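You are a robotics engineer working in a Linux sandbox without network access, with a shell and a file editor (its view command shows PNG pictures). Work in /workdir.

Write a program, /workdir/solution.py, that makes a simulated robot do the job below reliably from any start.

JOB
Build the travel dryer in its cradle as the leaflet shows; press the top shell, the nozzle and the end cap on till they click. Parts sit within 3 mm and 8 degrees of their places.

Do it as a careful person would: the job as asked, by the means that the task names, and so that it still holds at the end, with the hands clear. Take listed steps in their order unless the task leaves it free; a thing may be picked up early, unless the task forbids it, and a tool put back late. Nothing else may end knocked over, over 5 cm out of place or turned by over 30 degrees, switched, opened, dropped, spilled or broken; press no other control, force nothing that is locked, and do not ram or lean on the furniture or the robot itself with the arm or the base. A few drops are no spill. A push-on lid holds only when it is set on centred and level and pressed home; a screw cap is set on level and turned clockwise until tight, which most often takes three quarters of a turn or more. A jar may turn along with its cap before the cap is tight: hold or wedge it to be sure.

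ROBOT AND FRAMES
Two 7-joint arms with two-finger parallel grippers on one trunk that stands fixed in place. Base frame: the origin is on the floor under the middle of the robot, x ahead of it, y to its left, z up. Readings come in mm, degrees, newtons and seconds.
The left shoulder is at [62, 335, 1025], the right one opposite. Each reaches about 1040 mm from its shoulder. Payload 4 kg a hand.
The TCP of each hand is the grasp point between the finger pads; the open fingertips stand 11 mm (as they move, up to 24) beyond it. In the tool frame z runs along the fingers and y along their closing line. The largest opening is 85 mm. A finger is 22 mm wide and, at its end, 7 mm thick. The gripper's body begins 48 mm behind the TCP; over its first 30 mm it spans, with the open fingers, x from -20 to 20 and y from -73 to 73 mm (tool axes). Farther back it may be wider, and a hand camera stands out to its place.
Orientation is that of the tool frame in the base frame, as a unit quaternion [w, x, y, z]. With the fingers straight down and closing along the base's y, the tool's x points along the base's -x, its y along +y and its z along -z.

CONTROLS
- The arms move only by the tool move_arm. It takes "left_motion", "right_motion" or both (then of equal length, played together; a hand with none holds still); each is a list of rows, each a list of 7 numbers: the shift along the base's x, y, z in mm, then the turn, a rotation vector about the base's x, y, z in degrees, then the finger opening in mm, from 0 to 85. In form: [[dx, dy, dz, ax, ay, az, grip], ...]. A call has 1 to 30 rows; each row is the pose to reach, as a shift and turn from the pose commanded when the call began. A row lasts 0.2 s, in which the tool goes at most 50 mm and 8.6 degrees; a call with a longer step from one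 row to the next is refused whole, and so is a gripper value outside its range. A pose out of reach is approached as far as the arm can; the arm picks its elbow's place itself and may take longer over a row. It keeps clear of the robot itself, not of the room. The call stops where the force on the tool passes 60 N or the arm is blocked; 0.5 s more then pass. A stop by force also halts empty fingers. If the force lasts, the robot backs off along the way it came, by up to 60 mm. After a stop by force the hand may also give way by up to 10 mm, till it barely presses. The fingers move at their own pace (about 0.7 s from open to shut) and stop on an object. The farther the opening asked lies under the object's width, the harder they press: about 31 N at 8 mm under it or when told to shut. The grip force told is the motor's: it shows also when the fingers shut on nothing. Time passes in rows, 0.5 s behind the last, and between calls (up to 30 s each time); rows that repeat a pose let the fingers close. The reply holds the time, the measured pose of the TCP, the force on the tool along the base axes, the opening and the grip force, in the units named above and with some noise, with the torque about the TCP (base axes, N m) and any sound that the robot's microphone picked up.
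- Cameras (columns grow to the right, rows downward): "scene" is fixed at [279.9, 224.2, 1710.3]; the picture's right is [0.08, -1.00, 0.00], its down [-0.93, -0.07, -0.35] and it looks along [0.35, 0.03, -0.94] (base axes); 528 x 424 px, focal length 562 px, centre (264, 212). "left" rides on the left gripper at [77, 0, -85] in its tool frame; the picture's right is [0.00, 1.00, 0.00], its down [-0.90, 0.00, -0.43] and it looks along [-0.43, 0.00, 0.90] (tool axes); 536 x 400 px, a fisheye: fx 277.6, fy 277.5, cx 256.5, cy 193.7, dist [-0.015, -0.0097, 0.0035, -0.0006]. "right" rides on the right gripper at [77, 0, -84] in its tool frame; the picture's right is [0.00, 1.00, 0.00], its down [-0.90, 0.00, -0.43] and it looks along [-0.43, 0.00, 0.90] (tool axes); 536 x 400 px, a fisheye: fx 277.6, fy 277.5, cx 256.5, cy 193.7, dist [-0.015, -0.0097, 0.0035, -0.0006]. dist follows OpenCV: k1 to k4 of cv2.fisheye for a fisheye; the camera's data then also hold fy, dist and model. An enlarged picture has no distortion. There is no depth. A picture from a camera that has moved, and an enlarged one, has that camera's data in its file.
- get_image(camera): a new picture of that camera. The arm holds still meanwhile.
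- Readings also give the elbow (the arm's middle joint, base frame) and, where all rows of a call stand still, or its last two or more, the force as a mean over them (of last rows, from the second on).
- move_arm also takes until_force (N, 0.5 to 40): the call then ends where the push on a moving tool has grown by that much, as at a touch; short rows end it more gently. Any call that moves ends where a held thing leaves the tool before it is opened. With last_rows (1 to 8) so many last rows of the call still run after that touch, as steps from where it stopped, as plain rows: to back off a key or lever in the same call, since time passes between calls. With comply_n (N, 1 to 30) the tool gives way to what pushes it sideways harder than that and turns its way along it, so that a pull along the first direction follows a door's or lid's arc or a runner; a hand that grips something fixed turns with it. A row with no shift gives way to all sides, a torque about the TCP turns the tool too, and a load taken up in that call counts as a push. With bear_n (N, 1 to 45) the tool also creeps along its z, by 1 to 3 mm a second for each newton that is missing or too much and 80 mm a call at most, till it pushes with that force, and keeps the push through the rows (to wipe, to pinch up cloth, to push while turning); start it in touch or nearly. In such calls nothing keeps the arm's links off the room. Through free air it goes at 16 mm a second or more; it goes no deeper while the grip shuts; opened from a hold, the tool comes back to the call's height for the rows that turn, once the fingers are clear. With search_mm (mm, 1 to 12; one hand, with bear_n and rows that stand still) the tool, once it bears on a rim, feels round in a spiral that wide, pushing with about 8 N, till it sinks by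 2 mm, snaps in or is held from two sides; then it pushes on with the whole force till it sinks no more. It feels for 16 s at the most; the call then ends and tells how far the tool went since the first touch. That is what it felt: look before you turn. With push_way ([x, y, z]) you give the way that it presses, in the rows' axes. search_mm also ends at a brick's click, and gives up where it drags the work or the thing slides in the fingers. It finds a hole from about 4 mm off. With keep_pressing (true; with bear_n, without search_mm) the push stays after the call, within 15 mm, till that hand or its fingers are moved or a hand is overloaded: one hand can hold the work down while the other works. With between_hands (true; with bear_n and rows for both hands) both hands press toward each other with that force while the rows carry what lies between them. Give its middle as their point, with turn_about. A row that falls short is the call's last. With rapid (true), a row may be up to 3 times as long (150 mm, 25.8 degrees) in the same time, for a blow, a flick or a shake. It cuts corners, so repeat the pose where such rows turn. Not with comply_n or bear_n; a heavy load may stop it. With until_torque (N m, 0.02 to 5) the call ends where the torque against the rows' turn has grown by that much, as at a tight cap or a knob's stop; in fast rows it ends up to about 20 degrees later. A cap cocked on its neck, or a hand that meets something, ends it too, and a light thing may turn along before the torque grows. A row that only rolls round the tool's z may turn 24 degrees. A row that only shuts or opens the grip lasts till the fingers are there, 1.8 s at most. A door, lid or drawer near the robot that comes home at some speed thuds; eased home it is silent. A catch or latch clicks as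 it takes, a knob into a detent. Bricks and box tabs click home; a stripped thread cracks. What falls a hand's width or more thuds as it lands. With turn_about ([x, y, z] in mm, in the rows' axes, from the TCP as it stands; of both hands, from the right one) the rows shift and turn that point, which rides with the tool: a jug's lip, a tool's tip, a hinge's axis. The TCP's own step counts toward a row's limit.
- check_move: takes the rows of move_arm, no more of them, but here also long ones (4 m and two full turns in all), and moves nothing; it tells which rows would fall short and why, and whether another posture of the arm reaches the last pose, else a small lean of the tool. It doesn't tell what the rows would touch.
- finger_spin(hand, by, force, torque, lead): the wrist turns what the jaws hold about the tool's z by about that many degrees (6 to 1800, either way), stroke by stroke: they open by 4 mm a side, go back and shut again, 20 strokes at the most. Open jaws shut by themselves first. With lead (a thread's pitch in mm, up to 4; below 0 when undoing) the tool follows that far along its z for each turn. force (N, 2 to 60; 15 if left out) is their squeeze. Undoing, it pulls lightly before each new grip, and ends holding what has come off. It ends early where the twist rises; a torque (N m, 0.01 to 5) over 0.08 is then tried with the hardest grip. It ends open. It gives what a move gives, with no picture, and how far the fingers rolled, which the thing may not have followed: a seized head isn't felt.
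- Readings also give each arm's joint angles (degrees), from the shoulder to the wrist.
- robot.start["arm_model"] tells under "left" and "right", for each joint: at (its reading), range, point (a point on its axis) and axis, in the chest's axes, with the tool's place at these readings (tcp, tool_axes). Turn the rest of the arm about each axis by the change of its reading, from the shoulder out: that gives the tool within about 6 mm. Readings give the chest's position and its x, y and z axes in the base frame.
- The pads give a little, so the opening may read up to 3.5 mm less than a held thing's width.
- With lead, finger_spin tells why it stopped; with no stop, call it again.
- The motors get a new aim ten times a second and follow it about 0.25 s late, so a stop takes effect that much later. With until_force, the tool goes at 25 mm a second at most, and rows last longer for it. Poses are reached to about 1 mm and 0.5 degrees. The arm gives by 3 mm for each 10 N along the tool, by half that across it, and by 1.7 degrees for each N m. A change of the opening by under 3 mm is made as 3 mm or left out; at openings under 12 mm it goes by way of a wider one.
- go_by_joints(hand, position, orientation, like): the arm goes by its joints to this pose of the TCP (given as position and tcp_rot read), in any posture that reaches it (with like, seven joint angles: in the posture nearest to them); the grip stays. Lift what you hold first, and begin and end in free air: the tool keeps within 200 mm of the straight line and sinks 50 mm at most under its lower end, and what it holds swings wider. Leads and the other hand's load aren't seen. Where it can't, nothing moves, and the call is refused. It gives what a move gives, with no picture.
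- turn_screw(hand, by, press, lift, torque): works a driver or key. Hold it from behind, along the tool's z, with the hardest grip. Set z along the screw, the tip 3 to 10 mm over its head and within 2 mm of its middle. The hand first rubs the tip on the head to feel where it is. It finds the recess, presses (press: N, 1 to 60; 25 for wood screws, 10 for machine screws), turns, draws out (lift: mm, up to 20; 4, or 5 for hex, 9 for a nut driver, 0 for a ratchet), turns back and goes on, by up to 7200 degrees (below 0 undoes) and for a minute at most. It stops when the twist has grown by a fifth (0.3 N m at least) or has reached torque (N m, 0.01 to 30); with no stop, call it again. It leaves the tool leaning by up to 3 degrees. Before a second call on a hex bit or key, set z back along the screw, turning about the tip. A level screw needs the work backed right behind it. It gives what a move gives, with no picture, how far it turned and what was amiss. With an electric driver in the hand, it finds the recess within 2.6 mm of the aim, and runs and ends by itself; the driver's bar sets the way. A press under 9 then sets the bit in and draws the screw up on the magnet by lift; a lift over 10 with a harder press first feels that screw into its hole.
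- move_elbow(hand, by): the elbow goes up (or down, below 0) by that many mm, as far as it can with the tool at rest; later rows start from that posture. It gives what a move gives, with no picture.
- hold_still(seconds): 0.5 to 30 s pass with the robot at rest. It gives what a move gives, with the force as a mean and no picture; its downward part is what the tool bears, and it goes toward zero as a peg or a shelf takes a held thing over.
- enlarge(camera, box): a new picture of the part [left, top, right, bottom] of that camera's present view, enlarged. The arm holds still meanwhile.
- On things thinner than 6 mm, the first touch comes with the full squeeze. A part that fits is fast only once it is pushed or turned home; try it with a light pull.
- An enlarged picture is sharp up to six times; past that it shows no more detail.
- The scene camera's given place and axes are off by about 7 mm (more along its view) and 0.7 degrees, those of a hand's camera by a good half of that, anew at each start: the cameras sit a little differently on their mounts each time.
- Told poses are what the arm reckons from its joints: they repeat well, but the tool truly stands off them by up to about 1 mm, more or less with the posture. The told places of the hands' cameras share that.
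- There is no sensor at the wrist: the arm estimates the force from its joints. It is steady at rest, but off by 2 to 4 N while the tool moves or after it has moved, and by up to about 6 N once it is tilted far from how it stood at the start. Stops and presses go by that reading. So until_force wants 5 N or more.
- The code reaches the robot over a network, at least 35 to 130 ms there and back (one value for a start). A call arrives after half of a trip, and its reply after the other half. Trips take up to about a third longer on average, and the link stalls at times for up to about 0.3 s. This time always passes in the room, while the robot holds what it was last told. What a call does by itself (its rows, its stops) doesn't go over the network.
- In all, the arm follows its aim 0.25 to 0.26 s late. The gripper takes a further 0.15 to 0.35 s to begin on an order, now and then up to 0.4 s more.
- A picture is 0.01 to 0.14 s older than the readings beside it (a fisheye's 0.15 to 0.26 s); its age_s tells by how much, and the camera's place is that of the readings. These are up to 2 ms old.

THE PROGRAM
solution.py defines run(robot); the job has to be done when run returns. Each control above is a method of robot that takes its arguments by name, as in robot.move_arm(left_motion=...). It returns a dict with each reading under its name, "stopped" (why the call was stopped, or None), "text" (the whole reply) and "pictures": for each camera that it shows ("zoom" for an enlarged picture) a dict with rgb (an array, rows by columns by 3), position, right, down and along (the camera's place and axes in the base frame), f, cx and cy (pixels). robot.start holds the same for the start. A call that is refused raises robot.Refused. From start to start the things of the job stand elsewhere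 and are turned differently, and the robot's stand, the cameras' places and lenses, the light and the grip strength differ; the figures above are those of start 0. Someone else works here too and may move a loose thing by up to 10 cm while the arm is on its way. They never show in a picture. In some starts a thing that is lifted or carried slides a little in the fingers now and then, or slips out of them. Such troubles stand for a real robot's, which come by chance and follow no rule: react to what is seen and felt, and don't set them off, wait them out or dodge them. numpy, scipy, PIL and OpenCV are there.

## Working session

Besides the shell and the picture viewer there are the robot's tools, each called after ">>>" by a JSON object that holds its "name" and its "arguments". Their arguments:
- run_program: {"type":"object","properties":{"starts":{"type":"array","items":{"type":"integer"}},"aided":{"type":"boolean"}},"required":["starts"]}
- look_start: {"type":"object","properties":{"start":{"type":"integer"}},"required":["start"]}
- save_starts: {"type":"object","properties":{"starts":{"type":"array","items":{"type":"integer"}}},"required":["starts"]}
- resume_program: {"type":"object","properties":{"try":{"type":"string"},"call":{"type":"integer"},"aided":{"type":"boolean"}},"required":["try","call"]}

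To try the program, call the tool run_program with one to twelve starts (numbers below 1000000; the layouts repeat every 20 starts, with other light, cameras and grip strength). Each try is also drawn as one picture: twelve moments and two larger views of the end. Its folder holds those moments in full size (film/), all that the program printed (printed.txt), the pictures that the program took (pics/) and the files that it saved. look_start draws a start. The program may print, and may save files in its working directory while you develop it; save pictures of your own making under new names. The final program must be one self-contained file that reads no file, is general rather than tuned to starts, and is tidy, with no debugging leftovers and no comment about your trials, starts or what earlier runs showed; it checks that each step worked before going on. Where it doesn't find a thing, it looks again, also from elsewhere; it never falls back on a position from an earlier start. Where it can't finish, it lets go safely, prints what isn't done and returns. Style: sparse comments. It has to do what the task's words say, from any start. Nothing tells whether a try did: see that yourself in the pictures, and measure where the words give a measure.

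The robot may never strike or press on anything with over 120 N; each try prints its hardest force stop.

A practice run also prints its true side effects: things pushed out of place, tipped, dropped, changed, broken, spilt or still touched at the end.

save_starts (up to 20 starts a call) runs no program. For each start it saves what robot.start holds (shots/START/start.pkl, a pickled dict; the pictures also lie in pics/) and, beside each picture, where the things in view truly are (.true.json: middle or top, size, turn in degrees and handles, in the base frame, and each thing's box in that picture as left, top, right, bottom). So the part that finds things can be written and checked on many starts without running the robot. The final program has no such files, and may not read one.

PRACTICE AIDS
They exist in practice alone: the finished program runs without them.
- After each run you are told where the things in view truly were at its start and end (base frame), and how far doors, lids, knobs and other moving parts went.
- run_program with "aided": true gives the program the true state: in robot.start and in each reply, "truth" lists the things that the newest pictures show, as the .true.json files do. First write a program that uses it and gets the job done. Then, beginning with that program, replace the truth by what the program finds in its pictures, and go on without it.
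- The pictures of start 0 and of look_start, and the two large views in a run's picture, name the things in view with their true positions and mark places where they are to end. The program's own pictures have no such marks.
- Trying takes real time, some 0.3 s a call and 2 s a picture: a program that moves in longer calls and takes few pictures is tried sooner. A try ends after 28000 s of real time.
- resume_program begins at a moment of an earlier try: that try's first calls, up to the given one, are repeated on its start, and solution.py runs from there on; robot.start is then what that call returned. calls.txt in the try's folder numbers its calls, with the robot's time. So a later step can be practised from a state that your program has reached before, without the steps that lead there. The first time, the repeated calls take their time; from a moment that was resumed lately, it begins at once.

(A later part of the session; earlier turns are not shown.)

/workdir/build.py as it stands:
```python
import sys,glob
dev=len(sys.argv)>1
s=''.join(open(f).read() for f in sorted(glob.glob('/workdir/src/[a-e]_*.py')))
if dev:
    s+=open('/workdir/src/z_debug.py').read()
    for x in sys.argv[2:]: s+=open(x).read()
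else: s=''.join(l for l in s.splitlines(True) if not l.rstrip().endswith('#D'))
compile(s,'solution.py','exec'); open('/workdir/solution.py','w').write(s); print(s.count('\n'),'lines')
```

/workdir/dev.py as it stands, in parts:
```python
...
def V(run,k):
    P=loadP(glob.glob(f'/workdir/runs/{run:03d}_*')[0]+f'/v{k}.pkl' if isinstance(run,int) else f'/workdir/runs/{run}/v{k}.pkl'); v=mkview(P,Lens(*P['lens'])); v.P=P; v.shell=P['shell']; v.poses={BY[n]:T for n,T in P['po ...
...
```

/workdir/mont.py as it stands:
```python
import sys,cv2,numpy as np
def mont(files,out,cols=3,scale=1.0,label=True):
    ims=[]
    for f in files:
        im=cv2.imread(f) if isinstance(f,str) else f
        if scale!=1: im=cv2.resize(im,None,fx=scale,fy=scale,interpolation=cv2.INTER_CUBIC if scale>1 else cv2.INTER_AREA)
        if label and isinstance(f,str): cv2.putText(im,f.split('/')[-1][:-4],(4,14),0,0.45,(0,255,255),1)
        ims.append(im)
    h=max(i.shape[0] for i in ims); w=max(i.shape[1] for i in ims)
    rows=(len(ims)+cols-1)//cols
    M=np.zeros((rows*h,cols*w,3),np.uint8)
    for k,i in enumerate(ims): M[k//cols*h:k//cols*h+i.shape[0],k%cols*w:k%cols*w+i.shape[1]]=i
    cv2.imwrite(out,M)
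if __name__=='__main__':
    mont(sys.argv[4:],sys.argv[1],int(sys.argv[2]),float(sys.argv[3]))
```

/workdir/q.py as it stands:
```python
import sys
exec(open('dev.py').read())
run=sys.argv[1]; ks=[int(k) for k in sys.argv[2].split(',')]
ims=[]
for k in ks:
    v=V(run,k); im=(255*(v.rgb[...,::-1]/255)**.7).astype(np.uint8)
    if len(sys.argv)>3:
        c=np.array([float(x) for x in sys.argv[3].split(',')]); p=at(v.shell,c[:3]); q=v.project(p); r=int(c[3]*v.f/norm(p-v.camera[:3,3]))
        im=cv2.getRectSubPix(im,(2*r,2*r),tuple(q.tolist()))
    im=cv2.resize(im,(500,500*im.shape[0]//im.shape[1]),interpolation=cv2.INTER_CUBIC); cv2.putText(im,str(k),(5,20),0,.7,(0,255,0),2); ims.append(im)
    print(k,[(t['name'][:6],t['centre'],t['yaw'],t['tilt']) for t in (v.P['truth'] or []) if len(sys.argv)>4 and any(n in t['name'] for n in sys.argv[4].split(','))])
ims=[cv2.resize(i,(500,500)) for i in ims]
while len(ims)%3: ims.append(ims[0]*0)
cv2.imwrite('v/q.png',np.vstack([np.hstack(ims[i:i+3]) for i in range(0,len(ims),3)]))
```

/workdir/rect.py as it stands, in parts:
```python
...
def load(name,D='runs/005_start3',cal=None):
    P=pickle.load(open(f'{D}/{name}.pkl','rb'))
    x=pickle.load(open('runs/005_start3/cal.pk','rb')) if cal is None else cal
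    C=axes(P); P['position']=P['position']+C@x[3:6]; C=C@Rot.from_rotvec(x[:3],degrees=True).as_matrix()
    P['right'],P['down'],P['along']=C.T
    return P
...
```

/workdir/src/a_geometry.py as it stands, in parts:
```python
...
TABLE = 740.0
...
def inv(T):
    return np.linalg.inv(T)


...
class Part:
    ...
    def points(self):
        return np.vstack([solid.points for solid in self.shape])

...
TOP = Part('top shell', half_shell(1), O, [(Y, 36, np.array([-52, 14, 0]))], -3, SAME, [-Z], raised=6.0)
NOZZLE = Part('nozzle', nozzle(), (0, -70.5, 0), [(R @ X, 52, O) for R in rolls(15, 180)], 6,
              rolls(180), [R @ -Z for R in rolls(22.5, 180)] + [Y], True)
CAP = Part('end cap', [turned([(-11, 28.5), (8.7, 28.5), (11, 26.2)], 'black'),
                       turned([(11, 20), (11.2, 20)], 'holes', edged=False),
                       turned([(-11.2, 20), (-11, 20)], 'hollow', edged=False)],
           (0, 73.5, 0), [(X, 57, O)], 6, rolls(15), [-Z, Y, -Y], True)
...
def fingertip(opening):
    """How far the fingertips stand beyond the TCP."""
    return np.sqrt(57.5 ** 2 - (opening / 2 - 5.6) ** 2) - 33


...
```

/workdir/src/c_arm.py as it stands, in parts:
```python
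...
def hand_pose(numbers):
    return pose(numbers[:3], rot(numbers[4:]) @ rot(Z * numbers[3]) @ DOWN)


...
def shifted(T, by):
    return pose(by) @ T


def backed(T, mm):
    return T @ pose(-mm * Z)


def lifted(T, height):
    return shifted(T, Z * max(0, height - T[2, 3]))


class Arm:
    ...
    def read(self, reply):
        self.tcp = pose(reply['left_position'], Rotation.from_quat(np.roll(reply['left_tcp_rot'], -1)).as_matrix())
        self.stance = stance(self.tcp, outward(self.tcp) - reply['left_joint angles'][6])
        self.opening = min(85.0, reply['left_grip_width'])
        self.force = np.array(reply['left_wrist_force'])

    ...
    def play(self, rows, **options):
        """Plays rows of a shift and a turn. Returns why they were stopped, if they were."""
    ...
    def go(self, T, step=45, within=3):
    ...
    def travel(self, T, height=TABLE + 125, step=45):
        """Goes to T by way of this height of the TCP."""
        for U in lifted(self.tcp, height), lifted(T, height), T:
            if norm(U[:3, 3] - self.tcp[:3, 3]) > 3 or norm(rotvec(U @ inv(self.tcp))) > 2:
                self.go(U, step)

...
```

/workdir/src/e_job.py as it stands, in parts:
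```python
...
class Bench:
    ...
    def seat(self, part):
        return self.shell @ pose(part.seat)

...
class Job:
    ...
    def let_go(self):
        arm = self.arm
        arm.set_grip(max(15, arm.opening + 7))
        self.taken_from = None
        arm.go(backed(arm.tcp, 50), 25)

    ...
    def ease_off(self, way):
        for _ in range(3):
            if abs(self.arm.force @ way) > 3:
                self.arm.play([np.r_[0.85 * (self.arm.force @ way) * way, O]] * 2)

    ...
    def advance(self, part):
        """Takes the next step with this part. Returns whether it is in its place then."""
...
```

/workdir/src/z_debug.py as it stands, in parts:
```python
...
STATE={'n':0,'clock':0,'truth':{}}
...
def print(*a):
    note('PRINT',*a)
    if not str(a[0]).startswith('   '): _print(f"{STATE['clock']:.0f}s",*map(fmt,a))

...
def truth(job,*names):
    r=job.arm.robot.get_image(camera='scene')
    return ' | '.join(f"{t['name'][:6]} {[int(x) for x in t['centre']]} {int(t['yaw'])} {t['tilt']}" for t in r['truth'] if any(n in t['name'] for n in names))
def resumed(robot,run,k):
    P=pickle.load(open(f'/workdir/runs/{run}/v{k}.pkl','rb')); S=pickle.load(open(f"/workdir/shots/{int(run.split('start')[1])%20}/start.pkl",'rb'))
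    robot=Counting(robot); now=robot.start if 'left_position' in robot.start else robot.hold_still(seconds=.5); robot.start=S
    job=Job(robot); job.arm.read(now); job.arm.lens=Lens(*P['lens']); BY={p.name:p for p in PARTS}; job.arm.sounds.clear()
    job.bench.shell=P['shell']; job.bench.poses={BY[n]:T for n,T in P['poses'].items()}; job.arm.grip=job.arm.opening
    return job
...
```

```bash
cd /workdir && grep -E "grille|short|refit" runs/041_start36/log.txt | sed -n 5,36p | cut -c1-150; grep -A70 "slipped" runs/041_start36/log.txt | cut -c1-170 | head -60
```

```text
69s c36 p7 short [5.5 [0 1.2]] [0.47 1.2 5.0] [-1.5 -3.3 2.2]
74s c41 p7 short [5.4 [0 -1.2]] [0.57 -1.2 4.9] [0.60 -2.0 2.8]
77s c44 p7 short [1.8 [1 0]] [1.2 0.23 1.3] [0.90 -1.4 4.6]
80s c47 p8 refit 0.89 T[743.6 293.0 785.3][0.00 -0.00 0.10]
80s c48 p8 mouth grille take [683.2 420.1 792.4 -2.4 0.14 0.09 -0.00] put [743.6 240.4 816.7 0.06 0.00 -0.00 0.00] 5 True
82s c51 p9 mouth grille glance [0.84 0.47 0.32] T[683.2 420.6 761.0][0.10 0.06 1.9]
82s c52 p9 mouth grille take [683.2 420.5 792.4 1.9 0.10 0.07 -0.00] put [743.6 240.4 816.7 0.06 0.00 -0.00 0.00] 5 True
90s c57 p9 mouth grille grip 4.7 [0.08 0.30 -0.20]
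90s c58 p10 mouth grille in hand 0.97 [-0.34 0.10 -0.00]
94s c62 p11 refit 0.90 T[743.3 292.1 785.3][-0.00 -0.00 -0.18]
98s c65 p11 short [8.5 [0 0]] [0.32 0.12 8.0] [-0.10 -1.0 4.3]
103s c70 p11 short [8.6 [-1 0]] [0.02 -0.08 8.1] [-0.30 -2.3 3.0]
108s c74 p11 short [8.5 [0 1.2]] [0.22 0.92 8.0] [-1.1 -3.1 1.8]
112s c79 p11 short [8.6 [0 -1.2]] [0.02 -1.2 8.1] [0.10 -1.9 3.5]
116s c82 p11 short [8.7 [1 0]] [0.42 0.32 8.2] [-0.30 -1.7 2.3]
120s c86 p11 short [8.5 [-1.2 1.2]] [-0.28 1.5 8.0] [3.0 -3.0 2.7]
124s c90 p11 short [8.7 [-1.2 -1.2]] [-0.18 -1.1 8.2] [1.4 -1.9 3.6]
127s c93 p11 short [8.5 [1.2 1.2]] [0.72 1.0 8.0] [0.90 -3.1 4.3]
131s c97 p11 short [12.6 [1.2 -1.2]] [1.1 -1.5 12.1] [-1.7 -3.1 1.7]
136s c102 p11 short [9.3 [-2.2 0]] [-0.68 -0.08 8.8] [2.6 -3.3 2.6]
141s c106 p11 short [8.9 [0 2.4]] [0.42 2.0 8.4] [1.9 -4.8 1.9]
145s c110 p11 short [8.7 [0 -2.4]] [-0.08 -1.7 8.2] [1.6 1.1 2.5]
151s c115 p11 short [8.8 [2.2 0]] [1.0 -0.08 8.3] [-2.8 -3.2 4.0]
156s c120 p11 PRINT mouth grille: it does not go into its place; trying again
167s c129 p11 mouth grille take [683.2 420.5 792.4 1.9 0.10 0.07 -0.00] put [743.4 240.0 816.7 -0.06 0.00 -0.00 0.00] 5 True
169s c132 p12 mouth grille glance [0.84 0.45] T[683.3 420.0 761.0][0.66 0.06 1.8]
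169s c133 p12 mouth grille take [683.4 419.6 792.4 1.8 0.66 0.07 -0.00] put [743.4 240.0 816.7 -0.06 0.00 -0.00 0.00] 5 True
175s c136 p12 mouth grille grip 4.7 [0.05 -0.10 0.61]
175s c137 p13 mouth grille in hand 0.79 [-0.25 -1.2 0.00]
179s c141 p14 refit 0.90 T[743.3 292.4 785.3][-0.00 -0.00 -0.21]
182s c143 p14 short [0.79 [0 0]] [0.51 0.08 0.29] [3.2 -3.5 4.6]
185s c146 p15 refit 0.92 T[743.4 292.3 785.3][-0.00 -0.00 -0.09]
274s c224 p29 PRINT cold shot button: it slipped from the fingers; trying again
279s c228 p30 cold shot button leads [0.56 0.43 0.42 0.41] [[672.0 252.2] [675.3 253.8] [669.5 262.1] [677.6 257.9]] TRUE [667, 257, 746] 131 90
287s c232 p32 cold shot button examine [670.4 254.2 770.0] [0.73 0.72 0.50] T[671.8 252.9 746.5][104.7 37.1 -104.7] TRUE [667, 257, 746] 131 90
287s c233 p32 cold shot button take [671.8 252.9 770.1 -51.0 0.00 -0.00 0.00] put [664.1 245.2 770.1 -60.0 -0.00 0.00 0.00] 21 False
302s c240 p32 cold shot button grip 21.2 [-0.23 0.07 -0.51]
310s c247 p32 cold shot button take [664.1 245.2 767.8 -60.0 -0.00 0.00 0.00] put [664.1 245.2 767.8 -60.0 -0.00 0.00 0.00] 21 False
312s c250 p33 cold shot button glance [0.76] T[664.4 244.7 746.5][111.4 28.1 -111.4]
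312s c251 p33 cold shot button take [664.4 244.7 767.8 -61.7 0.00 -0.00 0.00] put [664.1 245.2 767.8 -60.0 -0.00 0.00 0.00] 21 False
318s c254 p33 cold shot button grip 20.9 [0.48 -0.22 0.09]
323s c259 p33 cold shot button take [664.1 245.2 767.8 -60.0 -0.00 0.00 0.00] put [664.1 245.2 767.8 -60.0 -0.00 0.00 0.00] 21 False
326s c262 p34 cold shot button glance [0.74] T[664.4 244.9 746.5][111.7 27.8 -111.7]
326s c263 p34 cold shot button take [664.4 244.9 767.8 -62.0 0.00 -0.00 0.00] put [664.1 245.2 767.8 -60.0 -0.00 0.00 0.00] 21 False
332s c266 p34 cold shot button grip 21.2 [0.85 -0.22 -0.31]
337s c271 p34 cold shot button take [664.1 245.2 767.8 -60.0 -0.00 0.00 0.00] put [664.1 245.2 767.8 -60.0 -0.00 0.00 0.00] 21 False
339s c274 p35 cold shot button glance [0.72] T[665.0 244.7 746.5][111.3 28.3 -111.3]
339s c275 p35 cold shot button take [665.0 244.7 767.8 -61.5 0.00 -0.00 0.00] put [664.1 245.2 767.8 -60.0 -0.00 0.00 0.00] 21 False
345s c278 p35 cold shot button grip 21.2 [-0.42 -0.37 0.19]
350s c283 p35 cold shot button take [664.1 245.2 767.8 -60.0 -0.00 0.00 0.00] put [664.1 245.2 767.8 -60.0 -0.00 0.00 0.00] 21 False
353s c286 p36 cold shot button glance [0.75] T[664.3 245.1 746.5][111.0 28.7 -111.0]
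353s c287 p36 cold shot button take [664.3 245.1 767.8 -61.0 0.00 -0.00 0.00] put [664.1 245.2 767.8 -60.0 -0.00 0.00 0.00] 21 False
360s c292 p36 cold shot button grip 20.9 [0.46 0.05 -0.51]
366s c297 p36 cold shot button take [664.1 245.2 767.8 -60.0 -0.00 0.00 0.00] put [664.1 245.2 767.8 -60.0 -0.00 0.00 0.00] 21 False
368s c300 p37 cold shot button glance [0.74] T[664.1 245.2 746.5][111.5 28.1 -111.5]
368s c301 p37 cold shot button take [664.1 245.2 767.8 -61.7 0.00 -0.00 0.00] put [664.1 245.2 767.8 -60.0 -0.00 0.00 0.00] 21 False
376s c306 p37 cold shot button grip 21.2 [0.37 0.23 -0.01]
381s c311 p37 cold shot button take [664.1 245.2 767.8 -60.0 -0.00 0.00 0.00] put [664.1 245.2 767.8 -60.0 -0.00 0.00 0.00] 21 False
384s c314 p38 cold shot button glance [0.76] T[664.6 245.6 746.5][111.2 28.4 -111.2]
384s c315 p38 cold shot button take [664.6 245.6 767.8 -61.4 0.00 -0.00 0.00] put [664.1 245.2 767.8 -60.0 -0.00 0.00 0.00] 21 False
389s c318 p38 cold shot button grip 21.2 [0.46 0.36 -0.81]
394s c323 p38 cold shot button take [664.1 245.2 767.8 -60.0 -0.00 0.00 0.00] put [664.1 245.2 767.8 -60.0 -0.00 0.00 0.00] 21 False
397s c326 p39 cold shot button glance [0.74] T[664.6 245.0 746.5][111.8 27.6 -111.8]
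397s c327 p39 cold shot button take [664.6 245.0 767.8 -62.2 0.00 -0.00 0.00] put [664.1 245.2 767.8 -60.0 -0.00 0.00 0.00] 21 False
403s c330 p39 cold shot button grip 20.9 [-0.39 0.52 -0.31]
409s c336 p39 cold shot button take [664.1 245.2 767.8 -60.0 -0.00 0.00 0.00] put [664.1 245.2 767.8 -60.0 -0.00 0.00 0.00] 21 False
412s c339 p40 cold shot button glance [0.75] T[663.9 245.8 746.5][111.1 28.6 -111.1]
412s c340 p40 cold shot button take [663.9 245.8 767.8 -61.1 0.00 -0.00 0.00] put [664.1 245.2 767.8 -60.0 -0.00 0.00 0.00] 21 False
418s c343 p40 cold shot button grip 20.9 [-0.01 0.18 -0.31]
423s c348 p40 cold shot button take [664.1 245.2 767.8 -60.0 -0.00 0.00 0.00] put [664.1 245.2 767.8 -60.0 -0.00 0.00 0.00] 21 False
426s c351 p41 cold shot button glance [0.74] T[664.0 245.7 746.5][111.4 28.1 -111.4]
426s c352 p41 cold shot button take [664.0 245.7 767.8 -61.7 0.00 -0.00 0.00] put [664.1 245.2 767.8 -60.0 -0.00 0.00 0.00] 21 False
433s c357 p41 cold shot button grip 21.2 [-0.33 0.02 -0.31]
439s c362 p41 cold shot button take [664.1 245.2 767.8 -60.0 -0.00 0.00 0.00] put [664.1 245.2 767.8 -60.0 -0.00 0.00 0.00] 21 False
441s c365 p42 cold shot button glance [0.74] T[663.9 245.7 746.5][112.0 27.3 -112.0]
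441s c366 p42 cold shot button take [663.9 245.7 767.8 -62.6 0.00 -0.00 0.00] put [664.1 245.2 767.8 -60.0 -0.00 0.00 0.00] 21 False
448s c371 p42 cold shot button grip 21.2 [0.30 -0.55 -0.01]
455s c377 p42 cold shot button take [664.1 245.2 767.8 -60.0 -0.00 0.00 0.00] put [664.1 245.2 767.8 -60.0 -0.00 0.00 0.00] 21 False
458s c380 p43 cold shot button glance [0.75] T[664.7 244.8 746.5][111.7 27.8 -111.7]
458s c381 p43 cold shot button take [664.7 244.8 767.8 -62.1 0.00 -0.00 0.00] put [664.1 245.2 767.8 -60.0 -0.00 0.00 0.00] 21 False
465s c386 p43 cold shot button grip 21.2 [-0.88 0.09 -0.81]
471s c392 p43 cold shot button take [664.1 245.2 767.8 -60.0 -0.00 0.00 0.00] put [664.1 245.2 767.8 -60.0 -0.00 0.00 0.00] 21 False
474s c395 p44 cold shot button glance [0.75] T[664.5 246.2 746.5][111.0 28.8 -111.0]
474s c396 p44 cold shot button take [664.5 246.2 767.8 -60.9 0.00 -0.00 0.00] put [664.1 245.2 767.8 -60.0 -0.00 0.00 0.00] 21 False
480s c399 p44 cold shot button grip 20.9 [0.23 -0.69 -0.51]
485s c403 p44 PRINT Giving up: the cold shot button will not go into its place. Not done: cold shot button, cord inlet, capacitor, top shell, nozzle, end cap
```

```bash
cd /workdir && grep -E "motor" runs/041_start5/log.txt | cut -c1-150; grep -A4 "motor slid" runs/041_start5/log.txt | cut -c1-150;  grep -E "top shell|short" runs/041_start5/log.txt | tail -8| cut -c1-150; grep -E "nozzle" runs/041_start5/log.txt | cut -c1-130 | head -70
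```

```text
20s c10 p4 fan motor survey 0.80 T[786.6 601.0 760.0][0.00 0.00 17.5]
131s c92 p17 fan motor take [779.9 607.5 776.3 17.5 4.5 -14.3 0.00] put [701.4 561.9 776.3 30.0 7.5 -13.0 0.00] 38.5 False
136s c96 p18 fan motor glance [0.74] T[787.0 602.3 760.0][0.00 -0.00 16.5]
136s c97 p18 fan motor take [780.5 608.9 776.3 16.5 4.3 -14.4 0.00] put [701.4 561.9 776.3 30.0 7.5 -13.0 0.00] 38.5 False
144s c102 p18 fan motor grip 38.5 [-0.43 0.64 0.39]
151s c108 p18 fan motor take [709.3 557.0 783.7 -60.0 0.00 -0.00 0.00] put [743.6 409.9 809.0 -90.3 0.00 -0.00 0.00] 40 True
158s c112 p19 fan motor glance [0.83 0.83] T[709.1 555.8 760.0][0.00 0.00 29.6]
158s c113 p19 fan motor take [709.1 555.8 783.7 -60.4 0.00 0.00 -0.00] put [743.6 409.9 809.0 -90.3 0.00 -0.00 0.00] 40 True
164s c116 p19 fan motor grip 40.0 [-0.06 0.19 -0.93]
164s c117 p20 fan motor in hand 0.82 [0.04 -0.45 0.00]
168s c121 p21 fan motor slid 0.93 0.89
175s c128 p22 fan motor sits 0.69 [-0.21 0.65 -0.13] [1.2 0.20 0.02] TRUE [743, 419, 786] -100 90
320s c246 p46 fan motor sits 0.68 [0.27 0.38 0.30] [2.6 -1.6 -0.28] TRUE [743, 419, 786] -62 90
168s c121 p21 fan motor slid 0.93 0.89
168s c121 p21 refit 0.76 T[742.3 391.5 785.3][0.00 -0.00 -0.10]
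172s c125 p21 short [0.70 [0 0]] [-0.16 0.43 0.20] [-0.50 -2.0 0.90]
175s c128 p22 refit 0.93 T[743.7 392.2 785.3][-0.00 -0.00 -0.16]
175s c128 p22 fan motor sits 0.69 [-0.21 0.65 -0.13] [1.2 0.20 0.02] TRUE [743, 419, 786] -100 90
338s c251 p48 top shell take [735.6 209.1 773.6 -2.0 -0.26 -1.0 0.00] put [691.3 406.7 811.4 -0.25 0.00 -0.00 0.00] 36 True
356s c254 p49 top shell glance [0.74 0.43 0.33] T[786.6 192.6 745.3][-0.36 -0.55 -2.3]
356s c255 p49 top shell take [735.0 208.8 770.9 -2.3 -0.37 -0.55 0.00] put [691.3 406.7 811.4 -0.25 0.00 -0.00 0.00] 36 True
365s c260 p49 top shell grip 35.9 [-0.40 -0.15 -0.73]
365s c261 p50 top shell in hand 0.49 [-0.34 0.30 -0.00]
369s c264 p51 top shell slid -2.3 0.77
374s c268 p51 short [0.52 [0 0]] [-0.35 -0.52 0.02] [0.00 -1.6 1.0]
376s c271 p52 top shell sits 0.79 [0.20 -0.08 1.7] [-0.05 -0.56 0.25] TRUE [690, 392, 802] -90 0
20s c10 p4 nozzle survey 0.83 T[597.5 524.8 766.0][-0.22 0.79 0.04]
415s c296 p52 nozzle take [597.7 524.9 780.7 -90.0 -0.22 0.79 0.00] put [742.9 322.0 800.1 -90.3 0.00 -0.00 0.00] 52 True
420s c300 p53 nozzle glance [0.95 0.58 0.55] T[596.4 524.6 765.8][0.83 0.15 -0.32]
420s c301 p53 nozzle take [596.4 524.4 780.6 -90.3 0.83 0.15 -0.00] put [742.9 322.0 800.1 -90.3 0.00 -0.00 0.00] 52 True
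426s c304 p53 nozzle grip 52.5 [-0.37 0.32 0.28]
426s c305 p54 nozzle in hand 0.92 [0.61 -0.03 0.00]
432s c309 p55 nozzle slid 0.25 0.88
436s c312 p55 nozzle enter 0 0 8.7 [1.5 -6.3 -0.50]
437s c313 p55 nozzle push 7.6 [1.4 -8.8 -0.70] [-0.57 -0.08 0.25] [snap]
438s c314 p55 nozzle push 4.0 [2.4 -8.9 -1.2] [-0.40 -0.24 0.90] [snap]
439s c315 p55 nozzle push 3.6 [3.0 -11.5 0.20] [-0.49 -0.33 1.4] [snap]
439s c316 p55 nozzle push 2.7 [3.4 -14.2 -0.20] [-0.65 -0.33 2.2] [snap]
440s c317 p55 nozzle push 1.4 [4.8 -16.4 0.10] [-1.2 -0.41 2.2] [snap]
441s c318 p55 nozzle push -2.2 [4.4 -15.3 2.6] [-0.89 -0.89 3.0] [snap]
442s c319 p55 nozzle push -3.1 [5.6 -18.0 1.6] [-1.1 -0.89 2.8] [snap]
442s c320 p55 nozzle push -3.4 [4.5 -20.9 2.7] [-1.3 -0.98 2.8] [snap]
443s c321 p55 nozzle push -3.9 [5.6 -24.5 2.4] [-1.6 -1.1 3.0] [snap]
444s c322 p55 nozzle push -4.2 [5.5 -24.7 2.0] [-0.16 -0.97 3.0] [snap]
445s c323 p55 nozzle push -4.2 [6.6 -25.3 2.0] [-0.24 -0.89 2.5] [snap]
446s c324 p55 nozzle push -4.2 [7.1 -25.3 2.0] [-1.5 -0.65 2.2] [snap]
446s c325 p55 nozzle push -4.2 [7.0 -25.1 2.0] [-1.8 -0.81 2.8] [snap]
447s c326 p55 nozzle push -4.4 [8.3 -25.1 1.0] [-0.24 -0.89 3.2] [snap]
448s c327 p55 nozzle push -4.3 [8.5 -25.8 0.50] [0.00 -0.81 2.5] [snap]
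448s c328 p55 nozzle push -4.1 [7.4 -25.5 1.8] [-1.5 -0.73 2.2] [snap]
450s c329 p55 nozzle push -4.5 [9.1 -24.0 1.5] [-1.5 -0.81 3.1] [snap]
450s c330 p55 nozzle push -4.6 [9.4 -24.5 1.5] [-0.16 -0.97 3.3] [snap]
451s c331 p55 nozzle push -4.2 [8.8 -25.2 0.90] [0.00 -0.81 2.4] [snap]
452s c332 p55 nozzle push -4.1 [5.7 -24.2 0.90] [-1.6 -0.65 2.3] [snap]
454s c335 p55 nozzle pull 0.31 [3.0 0.70 -1.4] [snap]
455s c336 p55 nozzle pull 2.4 [1.4 2.3 -1.2] [snap]
456s c337 p55 nozzle pull 4.4 [0.80 4.1 -0.40] [snap]
457s c338 p55 nozzle pull 5.3 [0.50 6.1 -0.70] [snap]
457s c339 p55 nozzle pull 7.1 [0.20 6.8 -0.70] [snap]
458s c340 p55 nozzle pull 15.9 [-0.30 -0.10 0.50] [snap]
459s c341 p55 nozzle pull 20.1 [0.00 0.50 0.50] [snap]
463s c344 p55 nozzle enter 0 1.3 8.6 [2.6 -6.0 -0.80]
464s c345 p55 nozzle push 4.7 [3.3 -7.0 -1.5] [-0.65 -0.16 0.42] [snap]
464s c346 p55 nozzle push 4.4 [3.9 -9.0 -0.40] [-0.73 -0.08 0.74] [snap]
465s c347 p55 nozzle push 3.4 [4.4 -11.2 -0.40] [-0.89 -0.25 1.5] [snap]
466s c348 p55 nozzle push 1.9 [5.2 -13.5 0.30] [-1.2 -0.41 2.2] [snap]
467s c349 p55 nozzle push 0.87 [6.2 -15.8 -0.40] [-1.3 -0.49 2.5] [snap]
468s c350 p55 nozzle push -2.4 [8.3 -15.2 0.90] [-1.4 -0.57 3.2] [snap]
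468s c351 p55 nozzle push -3.5 [7.4 -18.1 1.1] [-1.6 -0.65 2.8] [snap]
469s c352 p55 nozzle push -3.8 [6.7 -21.1 1.2] [-1.8 -0.81 2.8] [snap]
470s c353 p55 nozzle push -4.2 [7.6 -20.0 2.3] [-1.7 -1.1 3.3] [snap]
471s c354 p55 nozzle push -4.6 [7.6 -23.7 1.5] [-1.9 -1.1 3.6] [snap]
471s c355 p55 nozzle push -4.6 [9.2 -24.0 0.60] [-1.9 -1.1 3.4] [snap]
472s c356 p55 nozzle push -4.8 [7.0 -23.8 2.8] [-2.9 -0.98 3.2] [snap]
473s c357 p55 nozzle push -5.1 [9.3 -22.9 2.2] [-3.2 -0.90 3.4] [snap]
474s c358 p55 nozzle push -5.2 [11.3 -23.5 2.3] [-2.1 -0.98 3.7] [snap]
474s c359 p55 nozzle push -4.8 [10.3 -24.4 2.1] [-1.8 -0.98 3.3] [snap]
475s c360 p55 nozzle push -4.7 [8.5 -23.6 2.7] [-2.8 -0.90 3.1] [snap]
476s c361 p55 nozzle push -4.9 [8.9 -22.7 2.4] [-3.1 -0.82 3.6] [snap]
477s c362 p55 nozzle push -5.1 [9.5 -22.6 1.6] [-1.9 -0.98 3.7] [snap]
478s c363 p55 nozzle push -4.9 [8.4 -23.1 1.1] [-1.6 -0.98 3.5] [snap]
478s c364 p55 nozzle push -4.6 [6.6 -23.9 1.2] [-2.9 -0.82 3.2] [snap]
481s c367 p55 nozzle pull 0.66 [2.7 -0.90 -0.40] [snap]
482s c368 p55 nozzle pull 2.4 [2.4 1.9 0.00] [snap]
483s c369 p55 nozzle pull 4.3 [1.2 3.9 0.30] [snap]
483s c370 p55 nozzle pull 4.4 [1.4 5.9 -0.60] [snap]
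484s c371 p55 nozzle pull 15.8 [-0.90 -1.1 -0.20] [snap]
485s c372 p55 nozzle pull 16.2 [-0.10 -0.30 -1.1] [snap]
486s c373 p55 nozzle pull 19.4 [0.40 0.00 -0.50] [snap]
489s c376 p55 nozzle enter 0 -1.3 8.5 [0.90 -7.4 -0.90]
490s c377 p55 nozzle push 7.6 [1.0 -9.7 0.00] [-0.65 -0.00 0.42] [snap]
491s c378 p55 nozzle push 4.4 [1.0 -10.0 -0.30] [-0.57 -0.08 0.90] [snap]
492s c379 p55 nozzle push 3.9 [2.8 -12.6 0.00] [-0.89 -0.25 1.4] [snap]
492s c380 p55 nozzle push 3.0 [2.4 -14.8 -0.40] [-0.73 -0.24 2.0] [snap]
493s c381 p55 nozzle push 2.2 [3.4 -17.7 0.20] [-1.4 -0.25 2.7] [snap]
494s c382 p55 nozzle push -0.31 [5.3 -18.2 0.70] [-1.4 -0.41 2.8] [snap]
```

```bash
cd /workdir && python3 - <<'E'
exec(open('dev.py').read())
for k in range(44,62):
    v=V('041_start5',k); print(k,[(t['name'][:6],t['centre'],t['yaw'],t['tilt']) for t in (v.P['truth'] or []) if t['name'][:3] in('fan','bot','hea')])
E
grep -E "nozzle" runs/041_start5/log.txt | cut -c1-130 | tail -22; grep -B3 -A3 "top shell examine" runs/041_start31/log.txt | head -8 | cut -c1-250;  grep -B3 "top shell examine" runs/041_start26/log.txt runs/041_start34/log.txt | cut -c1-200; python3 q.py 041_start3 1,3,4,2,16,55
```

```text
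44 [('heater', [743.0, 371.0, 786.0], 91.0, 90), ('fan mo', [743.0, 419.0, 786.0], -62.0, 90), ('bottom', [690.0, 393.0, 771.0], -90.0, 0)]
45 [('heater', [743.0, 371.0, 786.0], 91.0, 90), ('fan mo', [743.0, 419.0, 786.0], -62.0, 90), ('bottom', [690.0, 393.0, 771.0], -90.0, 0)]
46 [('heater', [743.0, 371.0, 786.0], 91.0, 90), ('fan mo', [743.0, 419.0, 786.0], -62.0, 90), ('bottom', [690.0, 393.0, 771.0], -90.0, 0)]
47 [('heater', [743.0, 371.0, 786.0], 91.0, 90), ('fan mo', [743.0, 419.0, 786.0], -62.0, 90), ('bottom', [690.0, 393.0, 771.0], -90.0, 0)]
48 [('heater', [743.0, 371.0, 786.0], 91.0, 90), ('fan mo', [743.0, 419.0, 786.0], -62.0, 90), ('bottom', [690.0, 393.0, 771.0], -90.0, 0)]
49 [('heater', [743.0, 371.0, 786.0], 91.0, 90), ('fan mo', [743.0, 419.0, 786.0], -62.0, 90), ('bottom', [690.0, 393.0, 771.0], -90.0, 0)]
50 [('heater', [743.0, 371.0, 786.0], 91.0, 90), ('fan mo', [743.0, 419.0, 786.0], -62.0, 90), ('bottom', [690.0, 393.0, 771.0], -90.0, 0)]
51 [('heater', [743.0, 371.0, 786.0], 91.0, 90), ('fan mo', [743.0, 419.0, 786.0], -62.0, 90), ('bottom', [690.0, 393.0, 771.0], -90.0, 0)]
52 [('heater', [743.0, 371.0, 786.0], 91.0, 90), ('fan mo', [743.0, 419.0, 786.0], -65.0, 90), ('bottom', [690.0, 393.0, 771.0], -90.0, 0)]
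53 [('heater', [743.0, 371.0, 786.0], -106.0, 90), ('fan mo', [743.0, 419.0, 786.0], -99.0, 90), ('bottom', [690.0, 392.0, 771.0], -90.0, 0)]
54 [('heater', [743.0, 371.0, 786.0], -106.0, 90), ('fan mo', [743.0, 419.0, 786.0], -99.0, 90), ('bottom', [690.0, 392.0, 771.0], -90.0, 0)]
55 [('heater', [743.0, 371.0, 786.0], -106.0, 90), ('fan mo', [743.0, 419.0, 786.0], -99.0, 90), ('bottom', [690.0, 392.0, 771.0], -90.0, 0)]
56 [('heater', [743.0, 371.0, 786.0], -110.0, 90), ('fan mo', [743.0, 422.0, 785.0], -90.0, 76), ('bottom', [690.0, 392.0, 771.0], -90.0, 0)]
57 [('heater', [743.0, 371.0, 786.0], -110.0, 90), ('fan mo', [743.0, 422.0, 785.0], -90.0, 76), ('bottom', [690.0, 392.0, 771.0], -90.0, 0)]
58 [('heater', [743.0, 371.0, 786.0], -110.0, 90), ('fan mo', [743.0, 422.0, 785.0], -90.0, 76), ('bottom', [690.0, 392.0, 771.0], -90.0, 0)]
59 [('heater', [743.0, 372.0, 786.0], 91.0, 90), ('fan mo', [743.0, 423.0, 785.0], -89.0, 76), ('bottom', [690.0, 393.0, 771.0], -90.0, 0)]
60 [('heater', [743.0, 372.0, 786.0], 91.0, 90), ('fan mo', [743.0, 423.0, 785.0], -89.0, 76), ('bottom', [690.0, 393.0, 771.0], -90.0, 0)]
61 [('heater', [743.0, 372.0, 786.0], 91.0, 90), ('fan mo', [743.0, 423.0, 785.0], -89.0, 76), ('bottom', [690.0, 393.0, 771.0], -90.0, 0)]
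508s c399 p55 nozzle pull 0.40 [4.4 0.20 -0.40] [snap]
508s c400 p55 nozzle pull 1.9 [3.9 2.0 -0.10] [snap]
509s c401 p55 nozzle pull 4.0 [2.4 3.5 0.70] [snap]
510s c402 p55 nozzle pull 4.8 [3.6 5.2 -0.40] [snap]
511s c403 p55 nozzle pull 4.8 [2.5 7.6 -0.30] [snap]
512s c404 p55 nozzle pull 17.0 [-0.60 -2.3 -0.30] [snap]
512s c405 p55 nozzle pull 19.7 [-0.10 -1.1 -0.10] [snap]
513s c406 p55 PRINT nozzle: it does not click onto the barrel; trying again
525s c415 p55 nozzle take [596.4 524.4 780.6 -90.3 0.83 0.15 -0.00] put [742.9 322.0 800.1 -90.3 0.00 -0.00 0.00] 52 True
526s c417 p56 nozzle glance [0.92 0.57 0.53] T[596.0 524.2 765.6][1.4 -0.70 -0.54]
526s c418 p56 nozzle take [595.8 523.9 780.3 -90.5 1.4 -0.71 0.00] put [742.9 322.0 800.1 -90.3 0.00 -0.00 0.00] 52 True
531s c421 p56 nozzle grip 52.5 [0.56 -0.31 -0.29]
531s c422 p57 nozzle in hand 0.93 [0.25 -0.01 -0.00]
537s c426 p58 nozzle slid -1.8 0.78
541s c429 p58 nozzle enter 0 0 7.1 [2.6 -5.9 -1.1]
542s c430 p58 nozzle push 6.3 [2.5 -8.6 -0.60] [-0.73 -0.41 0.25] [snap]
542s c431 p58 nozzle push 2.9 [2.9 -8.1 -0.80] [-0.65 -0.33 0.90] [snap]
543s c432 p58 nozzle push 1.9 [3.7 -10.1 -0.70] [-0.73 -0.41 1.2] [snap]
544s c433 p58 nozzle push 1.1 [5.3 -12.5 -0.60] [-1.1 -0.49 1.9] [snap]
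545s c434 p58 nozzle push -0.32 [5.5 -14.9 -0.90] [-0.89 -0.89 2.5] [snap]
545s c435 p58 nozzle push -1.1 [7.1 -16.7 -0.80] [-1.2 -0.89 3.0] [snap]
546s c436 p58 nozzle push -4.8 [6.3 -17.2 0.10] [-1.2 -0.89 3.0] [snap snap]
264s c200 p37 short [1.0 [0 0]] [-0.13 0.01 0.50] [0.40 -1.2 2.5]
266s c203 p38 refit 0.93 T[743.3 292.5 785.3][0.00 -0.00 -0.15]
266s c203 p38 capacitor sits 0.91 [-0.50 0.03 0.34] [0.65 1.5 -0.07] TRUE [641, 307, 785] -90 0
275s c208 p40 top shell examine [726.9 133.5 770.0] [0.81 0.52 0.44] T[738.5 158.9 747.2][-1.7 -7.0 85.3] TRUE [733, 107, 761] -4 6
275s c209 p40 top shell take [718.0 106.8 768.6 85.4 3.2 -5.8 0.00] put [691.1 306.6 811.4 -0.17 0.00 -0.00 0.00] 36 True
282s c212 p41 top shell glance [0.79 0.56] T[737.5 160.6 745.4][-1.6 -6.3 86.0]
282s c213 p41 top shell drag [724.9 134.9 784.1 0.00 0.00 -0.00 0.00] [-37.6 -13.7 0.00]
306s c224 p43 top shell examine [687.3 121.2 770.0] [0.83 0.45] T[724.1 157.0 739.1][-0.53 0.52 82.2] TRUE [717, 106, 755] -8 0
runs/041_start26/log.txt-287s c230 p39 capacitor sits 0.91 [-0.53 0.08 0.12] [-0.04 0.57 0.13] TRUE [641, 306, 785] -91 0
runs/041_start26/log.txt-287s c231 p39 top shell take [731.9 110.0 774.5 0.08 -0.69 -0.65 0.00] put [691.5 306.2 811.4 -0.19 0.00 -0.00 0.00] 36 True
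runs/041_start26/log.txt-291s c235 p40 top shell glance [0.39 0.36] T[782.5 98.9 745.0][2.2 -5.0 179.7]
runs/041_start26/log.txt:301s c240 p42 top shell examine [758.4 105.5 770.0] [0.72 0.52 0.32 0.26] T[784.1 96.6 746.9][-0.40 -1.1 -0.29] TRUE [730, 98, 763] -90 0
--
runs/041_start34/log.txt-256s c202 p37 capacitor sits 0.94 [-0.33 0.14 0.16] [0.54 0.30 0.52] TRUE [641, 307, 785] 90 0
runs/041_start34/log.txt-256s c203 p37 top shell take [732.3 117.2 774.1 -3.3 -0.12 -0.99 0.00] put [691.1 307.1 811.4 0.01 0.00 -0.00 0.00] 36 True
runs/041_start34/log.txt-261s c207 p38 top shell glance [0.39 0.39 0.00] T[782.2 101.8 741.5][-2.4 -5.2 177.2]
runs/041_start34/log.txt:271s c212 p40 top shell examine [758.5 111.3 770.0] [0.76 0.56 0.22] T[783.6 98.9 747.6][-0.22 -0.67 -3.3] TRUE [730, 102, 763] -94 0
1 []
3 []
4 []
2 []
16 []
55 []
```

View /workdir/v/q.png

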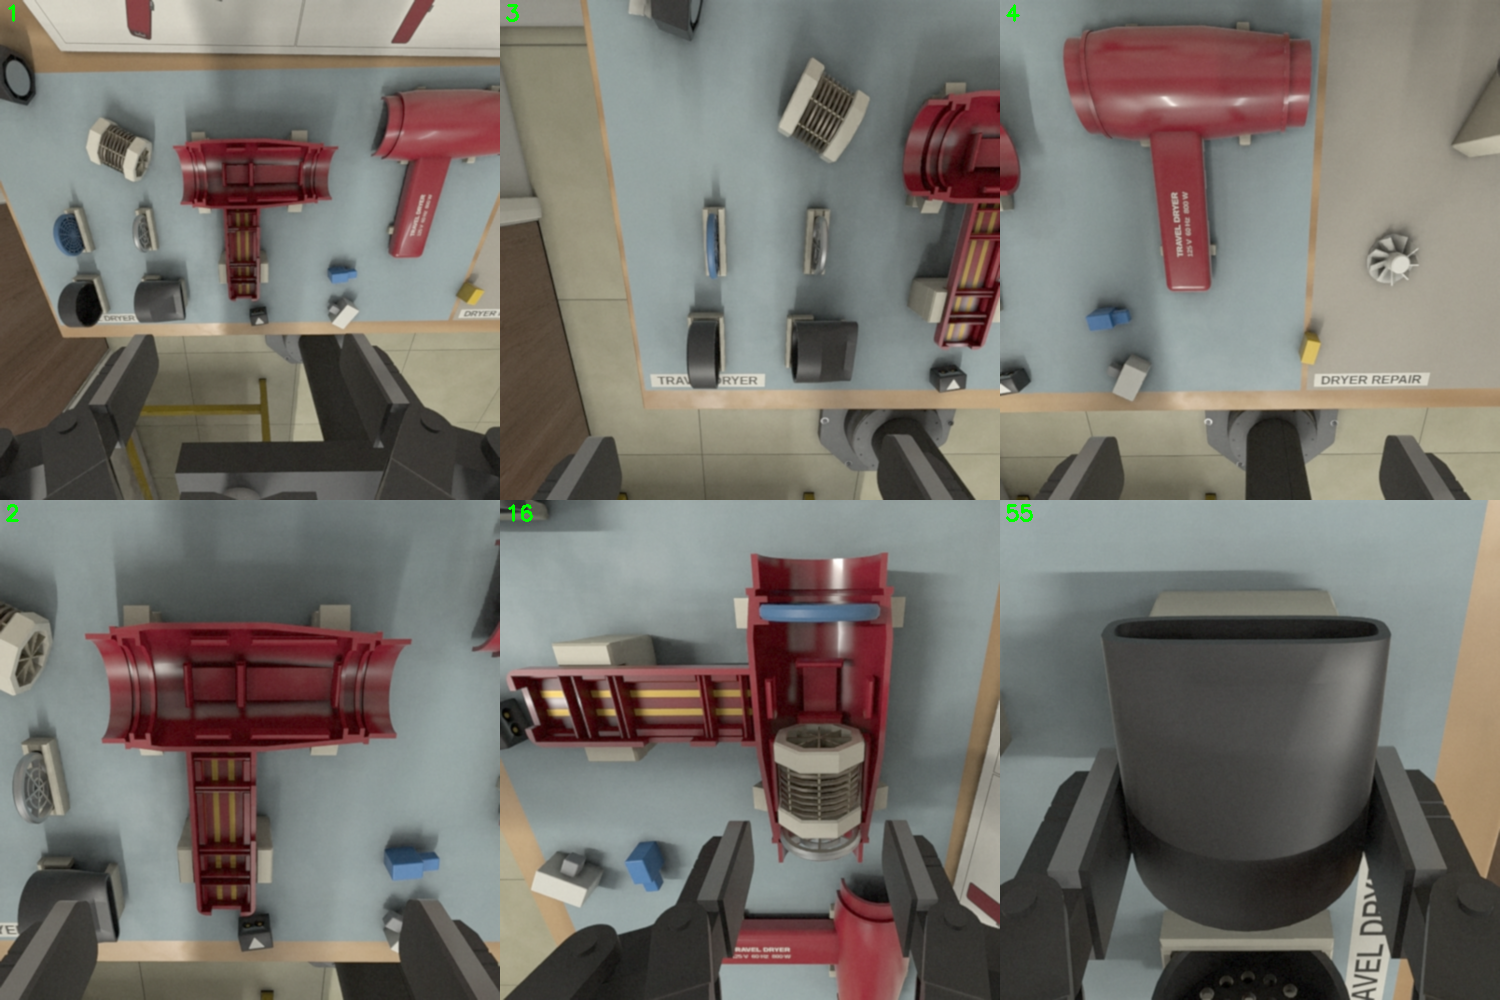

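```bash
cd /workdir && sed -n 292,297p runs/041_start5/calls.txt | cut -c1-150; cat > x3.py <<'E'

_note=note
def note(*a):
    if len(a)>1 and a[1] in('push','pull','enter'):
        a=a[:5]+(truth(STATE['job'],'fan m','nozzle','bottom','top s'),)
    _note(*a)
def run(robot):
    job=resumed(robot,'041_start5',52); job.arm.sounds.append('snap'); job.arm.grip=0
    job.bench.poses[TOP]=job.bench.seat(TOP); job.bench.homes={p:job.bench.poses[p] for p in (NOZZLE,CAP)}
    P=pickle.load(open('/workdir/runs/041_start5/v52.pkl','rb'))
    job.bench.views=[]
    job.bench.spots=lambda part:[]
    calls=[0]
    ph=job.push_home
    def once_(part,held):
        r=ph(part,held); note('after',r,truth(job,'fan m','nozzle','bottom'))
        raise StopIteration
    job.push_home=once_
    try: job.advance(NOZZLE)
    except StopIteration: pass
E
python3 build.py dev x3.py
```

```text
292 409.0 s move_arm
293 412.3 s move_arm
294 413.7 s move_arm
295 414.9 s move_arm
296 414.9 s check_move
297 416.4 s move_arm
1624 lines
```

>>> {"name": "resume_program", "arguments": {"try": "041_start5", "call": 295, "aided": true}}

```text
start 5: the program ran to its end; ended at 449 s after 40 calls; force stops 0; side effects: none; picture: runs/042_start5/film.png
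truly, at the start (base frame, mm): heater middle [794.0, 542.0, 760.0], turned -171.0 degrees; fan motor middle [784.0, 610.0, 760.0], turned -96.0 degrees; mouth grille middle [682.0, 520.0, 761.0], turned 0.0 degrees; intake screen middle [682.0, 600.0, 764.0], turned 0.0 degrees; cold shot button middle [573.0, 418.0, 750.0], turned -72.0 degrees; switch block middle [604.0, 254.0, 750.0], turned 74.0 degrees; capacitor middle [590.0, 100.0, 750.0], turned 131.0 degrees; cord inlet middle [565.0, 197.0, 750.0], turned 96.0 degrees; top shell middle [734.0, 195.0, 763.0], turned -92.0 degrees; slim nozzle middle [596.0, 510.0, 766.0], turned 90.0 degrees; end cap middle [595.0, 611.0, 769.0], turned 180.0 degrees; new fan middle [668.0, 47.0, 752.0], turned -90.0 degrees; filter cap middle [728.0, -88.0, 884.0], turned -25.0 degrees; blow-dryer body middle [750.0, -42.0, 813.0], turned -25.0 degrees
truly, at the end (base frame, mm): heater middle [743.0, 372.0, 786.0], turned 93.0 degrees; fan motor middle [743.0, 419.0, 786.0], turned 92.0 degrees; mouth grille middle [743.0, 340.0, 785.0], turned 169.0 degrees; intake screen middle [743.0, 447.0, 786.0], turned -1.0 degrees; cold shot button middle [700.0, 401.0, 785.0], turned -90.0 degrees; switch block middle [671.0, 400.0, 785.0], turned -90.0 degrees; capacitor middle [641.0, 407.0, 785.0], turned 89.0 degrees; cord inlet middle [619.0, 407.0, 785.0], turned -91.0 degrees; top shell middle [690.0, 393.0, 801.0], turned -90.0 degrees; slim nozzle middle [744.0, 305.0, 787.0], turned -90.0 degrees; end cap middle [595.0, 611.0, 769.0], turned 180.0 degrees; bottom shell middle [690.0, 393.0, 771.0], turned -90.0 degrees; travel dryer leaflet middle [935.0, 395.0, 873.0], turned -90.0 degrees; new fan middle [668.0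, 47.0, 752.0], turned -90.0 degrees; blow-dryer body middle [750.0, -42.0, 813.0], turned -25.0 degrees; filter cap middle [728.0, -88.0, 884.0], turned -25.0 degrees
```

```bash
cd /workdir; cut -c1-260 runs/042_*/log.txt
```

```text
0s c1 p0 nozzle take [597.7 524.9 780.7 -90.0 -0.22 0.79 0.00] put [742.9 322.0 800.1 -90.3 0.00 -0.00 0.00] 52 True
421s c5 p1 nozzle glance [0.95 0.58 0.56] T[596.4 524.5 765.6][1.5 0.28 -0.28]
421s c6 p1 nozzle take [596.5 524.1 780.4 -90.3 1.5 0.27 -0.00] put [742.9 322.0 800.1 -90.3 0.00 -0.00 0.00] 52 True
427s c10 p1 nozzle grip 52.5 [-0.37 0.27 0.37]
427s c11 p2 nozzle in hand 0.94 [0.13 -0.04 0.00]
433s c15 p3 nozzle slid -0.10 0.84
437s c19 p3 nozzle enter 0 0 8.9 fan mo [743, 419, 786] 29 90 | top sh [690, 393, 801] -90 0 | slim n [743, 298, 786] -44 89 | bottom [690, 393, 771] -90 0
438s c21 p3 nozzle push 5.5 [1.5 -7.6 -1.0] [-0.40 -0.24 0.42] fan mo [743, 420, 786] 78 90 | top sh [690, 393, 801] -90 0 | slim n [743, 302, 786] -48 89 | bottom [690, 393, 771] -90 0
438s c23 p3 nozzle push 4.7 [2.4 -10.2 -1.6] [-0.57 -0.08 0.74] fan mo [743, 420, 786] -46 90 | top sh [690, 394, 801] -90 0 | slim n [744, 302, 787] -65 89 | bottom [690, 393, 771] -90 0
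439s c25 p3 nozzle push 3.8 [2.9 -12.1 -0.40] [-0.81 -0.33 1.2] fan mo [743, 420, 786] -45 90 | top sh [690, 394, 801] -90 0 | slim n [744, 303, 787] -59 89 | bottom [690, 393, 771] -90 0
440s c27 p3 nozzle push 3.1 [4.4 -14.7 -1.0] [-1.4 -0.41 2.0] fan mo [743, 420, 786] -61 90 | top sh [691, 394, 801] -90 0 | slim n [745, 304, 788] -65 88 | bottom [691, 394, 771] -89 0
441s c29 p3 nozzle push 2.4 [4.4 -17.3 -0.10] [-1.4 -0.57 2.5] fan mo [743, 421, 786] -62 89 | top sh [691, 394, 802] -89 1 | slim n [745, 305, 788] -60 88 | bottom [691, 394, 771] -89 1
442s c31 p3 nozzle push -1.2 [6.2 -17.2 1.4] [-1.2 -0.73 2.5] fan mo [743, 422, 787] -66 89 | top sh [691, 395, 802] -89 1 | slim n [747, 308, 790] -53 89 | bottom [691, 394, 772] -89 1
443s c33 p3 nozzle push -1.4 [6.1 -19.6 1.1] [-1.5 -0.73 2.4] fan mo [743, 422, 787] -66 89 | top sh [691, 395, 802] -89 1 | slim n [747, 309, 790] -56 88 | bottom [691, 394, 772] -89 1
444s c34 p3   ! None : snap [746.1 324.9 803.6 -88.1] 52.5 
444s c35 p3 nozzle push -2.0 [7.6 -22.7 1.2] [-1.8 -0.81 2.2] fan mo [744, 422, 787] -67 88 | top sh [691, 395, 802] -89 2 | slim n [747, 309, 790] -58 88 | bottom [692, 394, 772] -88 2
449s c40 p3 after True fan mo [743, 419, 786] 92 90 | slim n [744, 305, 787] -90 88 | bottom [690, 393, 771] -90 0
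```

```bash
cd /workdir && cat > x3.py <<'E'

def T_(job): return truth(job,'fan m','nozzle','bottom','end cap')
def slide_on(job,part,held):
    arm=job.arm; way=-np.sign(part.seat[1])*job.bench.shell[:3,1]
    for step in range(8):
        push,gap=-arm.force@way,job.gap(part,held)
        if push>9 or gap<2: break
        arm.play([np.r_[way*3,O]]); note('slide',job.gap(part,held),arm.force)
    job.ease_off(way); note('eased',job.gap(part,held),arm.force)
    job.let_go(); note('released',T_(job))
    side=np.sign(part.seat[1]); end=part.seat[1]+side*(part.points[:,1]*side).max()
    lean=10*(part is CAP)
    tip=job.bench.shell@hand_pose(np.r_[0,end+side*11,-7 if part is NOZZLE else -3,90*side,-side*lean*X])
    hand=backed(tip,fingertip(0)); arm.grip=0
    arm.travel(shifted(hand,-way*16),TABLE+110,25)
    before=arm.clicks
    arm.play([np.r_[way*2*k,O] for k in range(1,12)],until_force=5); note('touch',(inv(hand)@arm.tcp)[:3,3],arm.force,T_(job))
    for step in range(14):
        arm.play([np.r_[way*3,O]]); note('push',(arm.tcp-hand)[:3,3],arm.force,arm.sounds,T_(job) if step%3==0 else '')
        if arm.clicks>before or -arm.force@way>30: break
    note('end',T_(job))
    arm.go(shifted(hand,-way*16),3,np.inf); note('off',T_(job))
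    arm.go(lifted(arm.tcp,TABLE+125))
    job.bench.poses[part]=job.bench.seat(part)
    return True
def run(robot):
    job=resumed(robot,'041_start5',52); job.arm.sounds.append('snap'); job.arm.grip=0
    job.bench.poses[TOP]=job.bench.seat(TOP); job.bench.homes={p:job.bench.poses[p] for p in (NOZZLE,CAP)}
    job.bench.spots=lambda part:[]
    job.push_home=lambda part,held:slide_on(job,part,held)
    job.advance(NOZZLE); job.advance(CAP)
E
python3 build.py dev x3.py
```

```text
1635 lines
```

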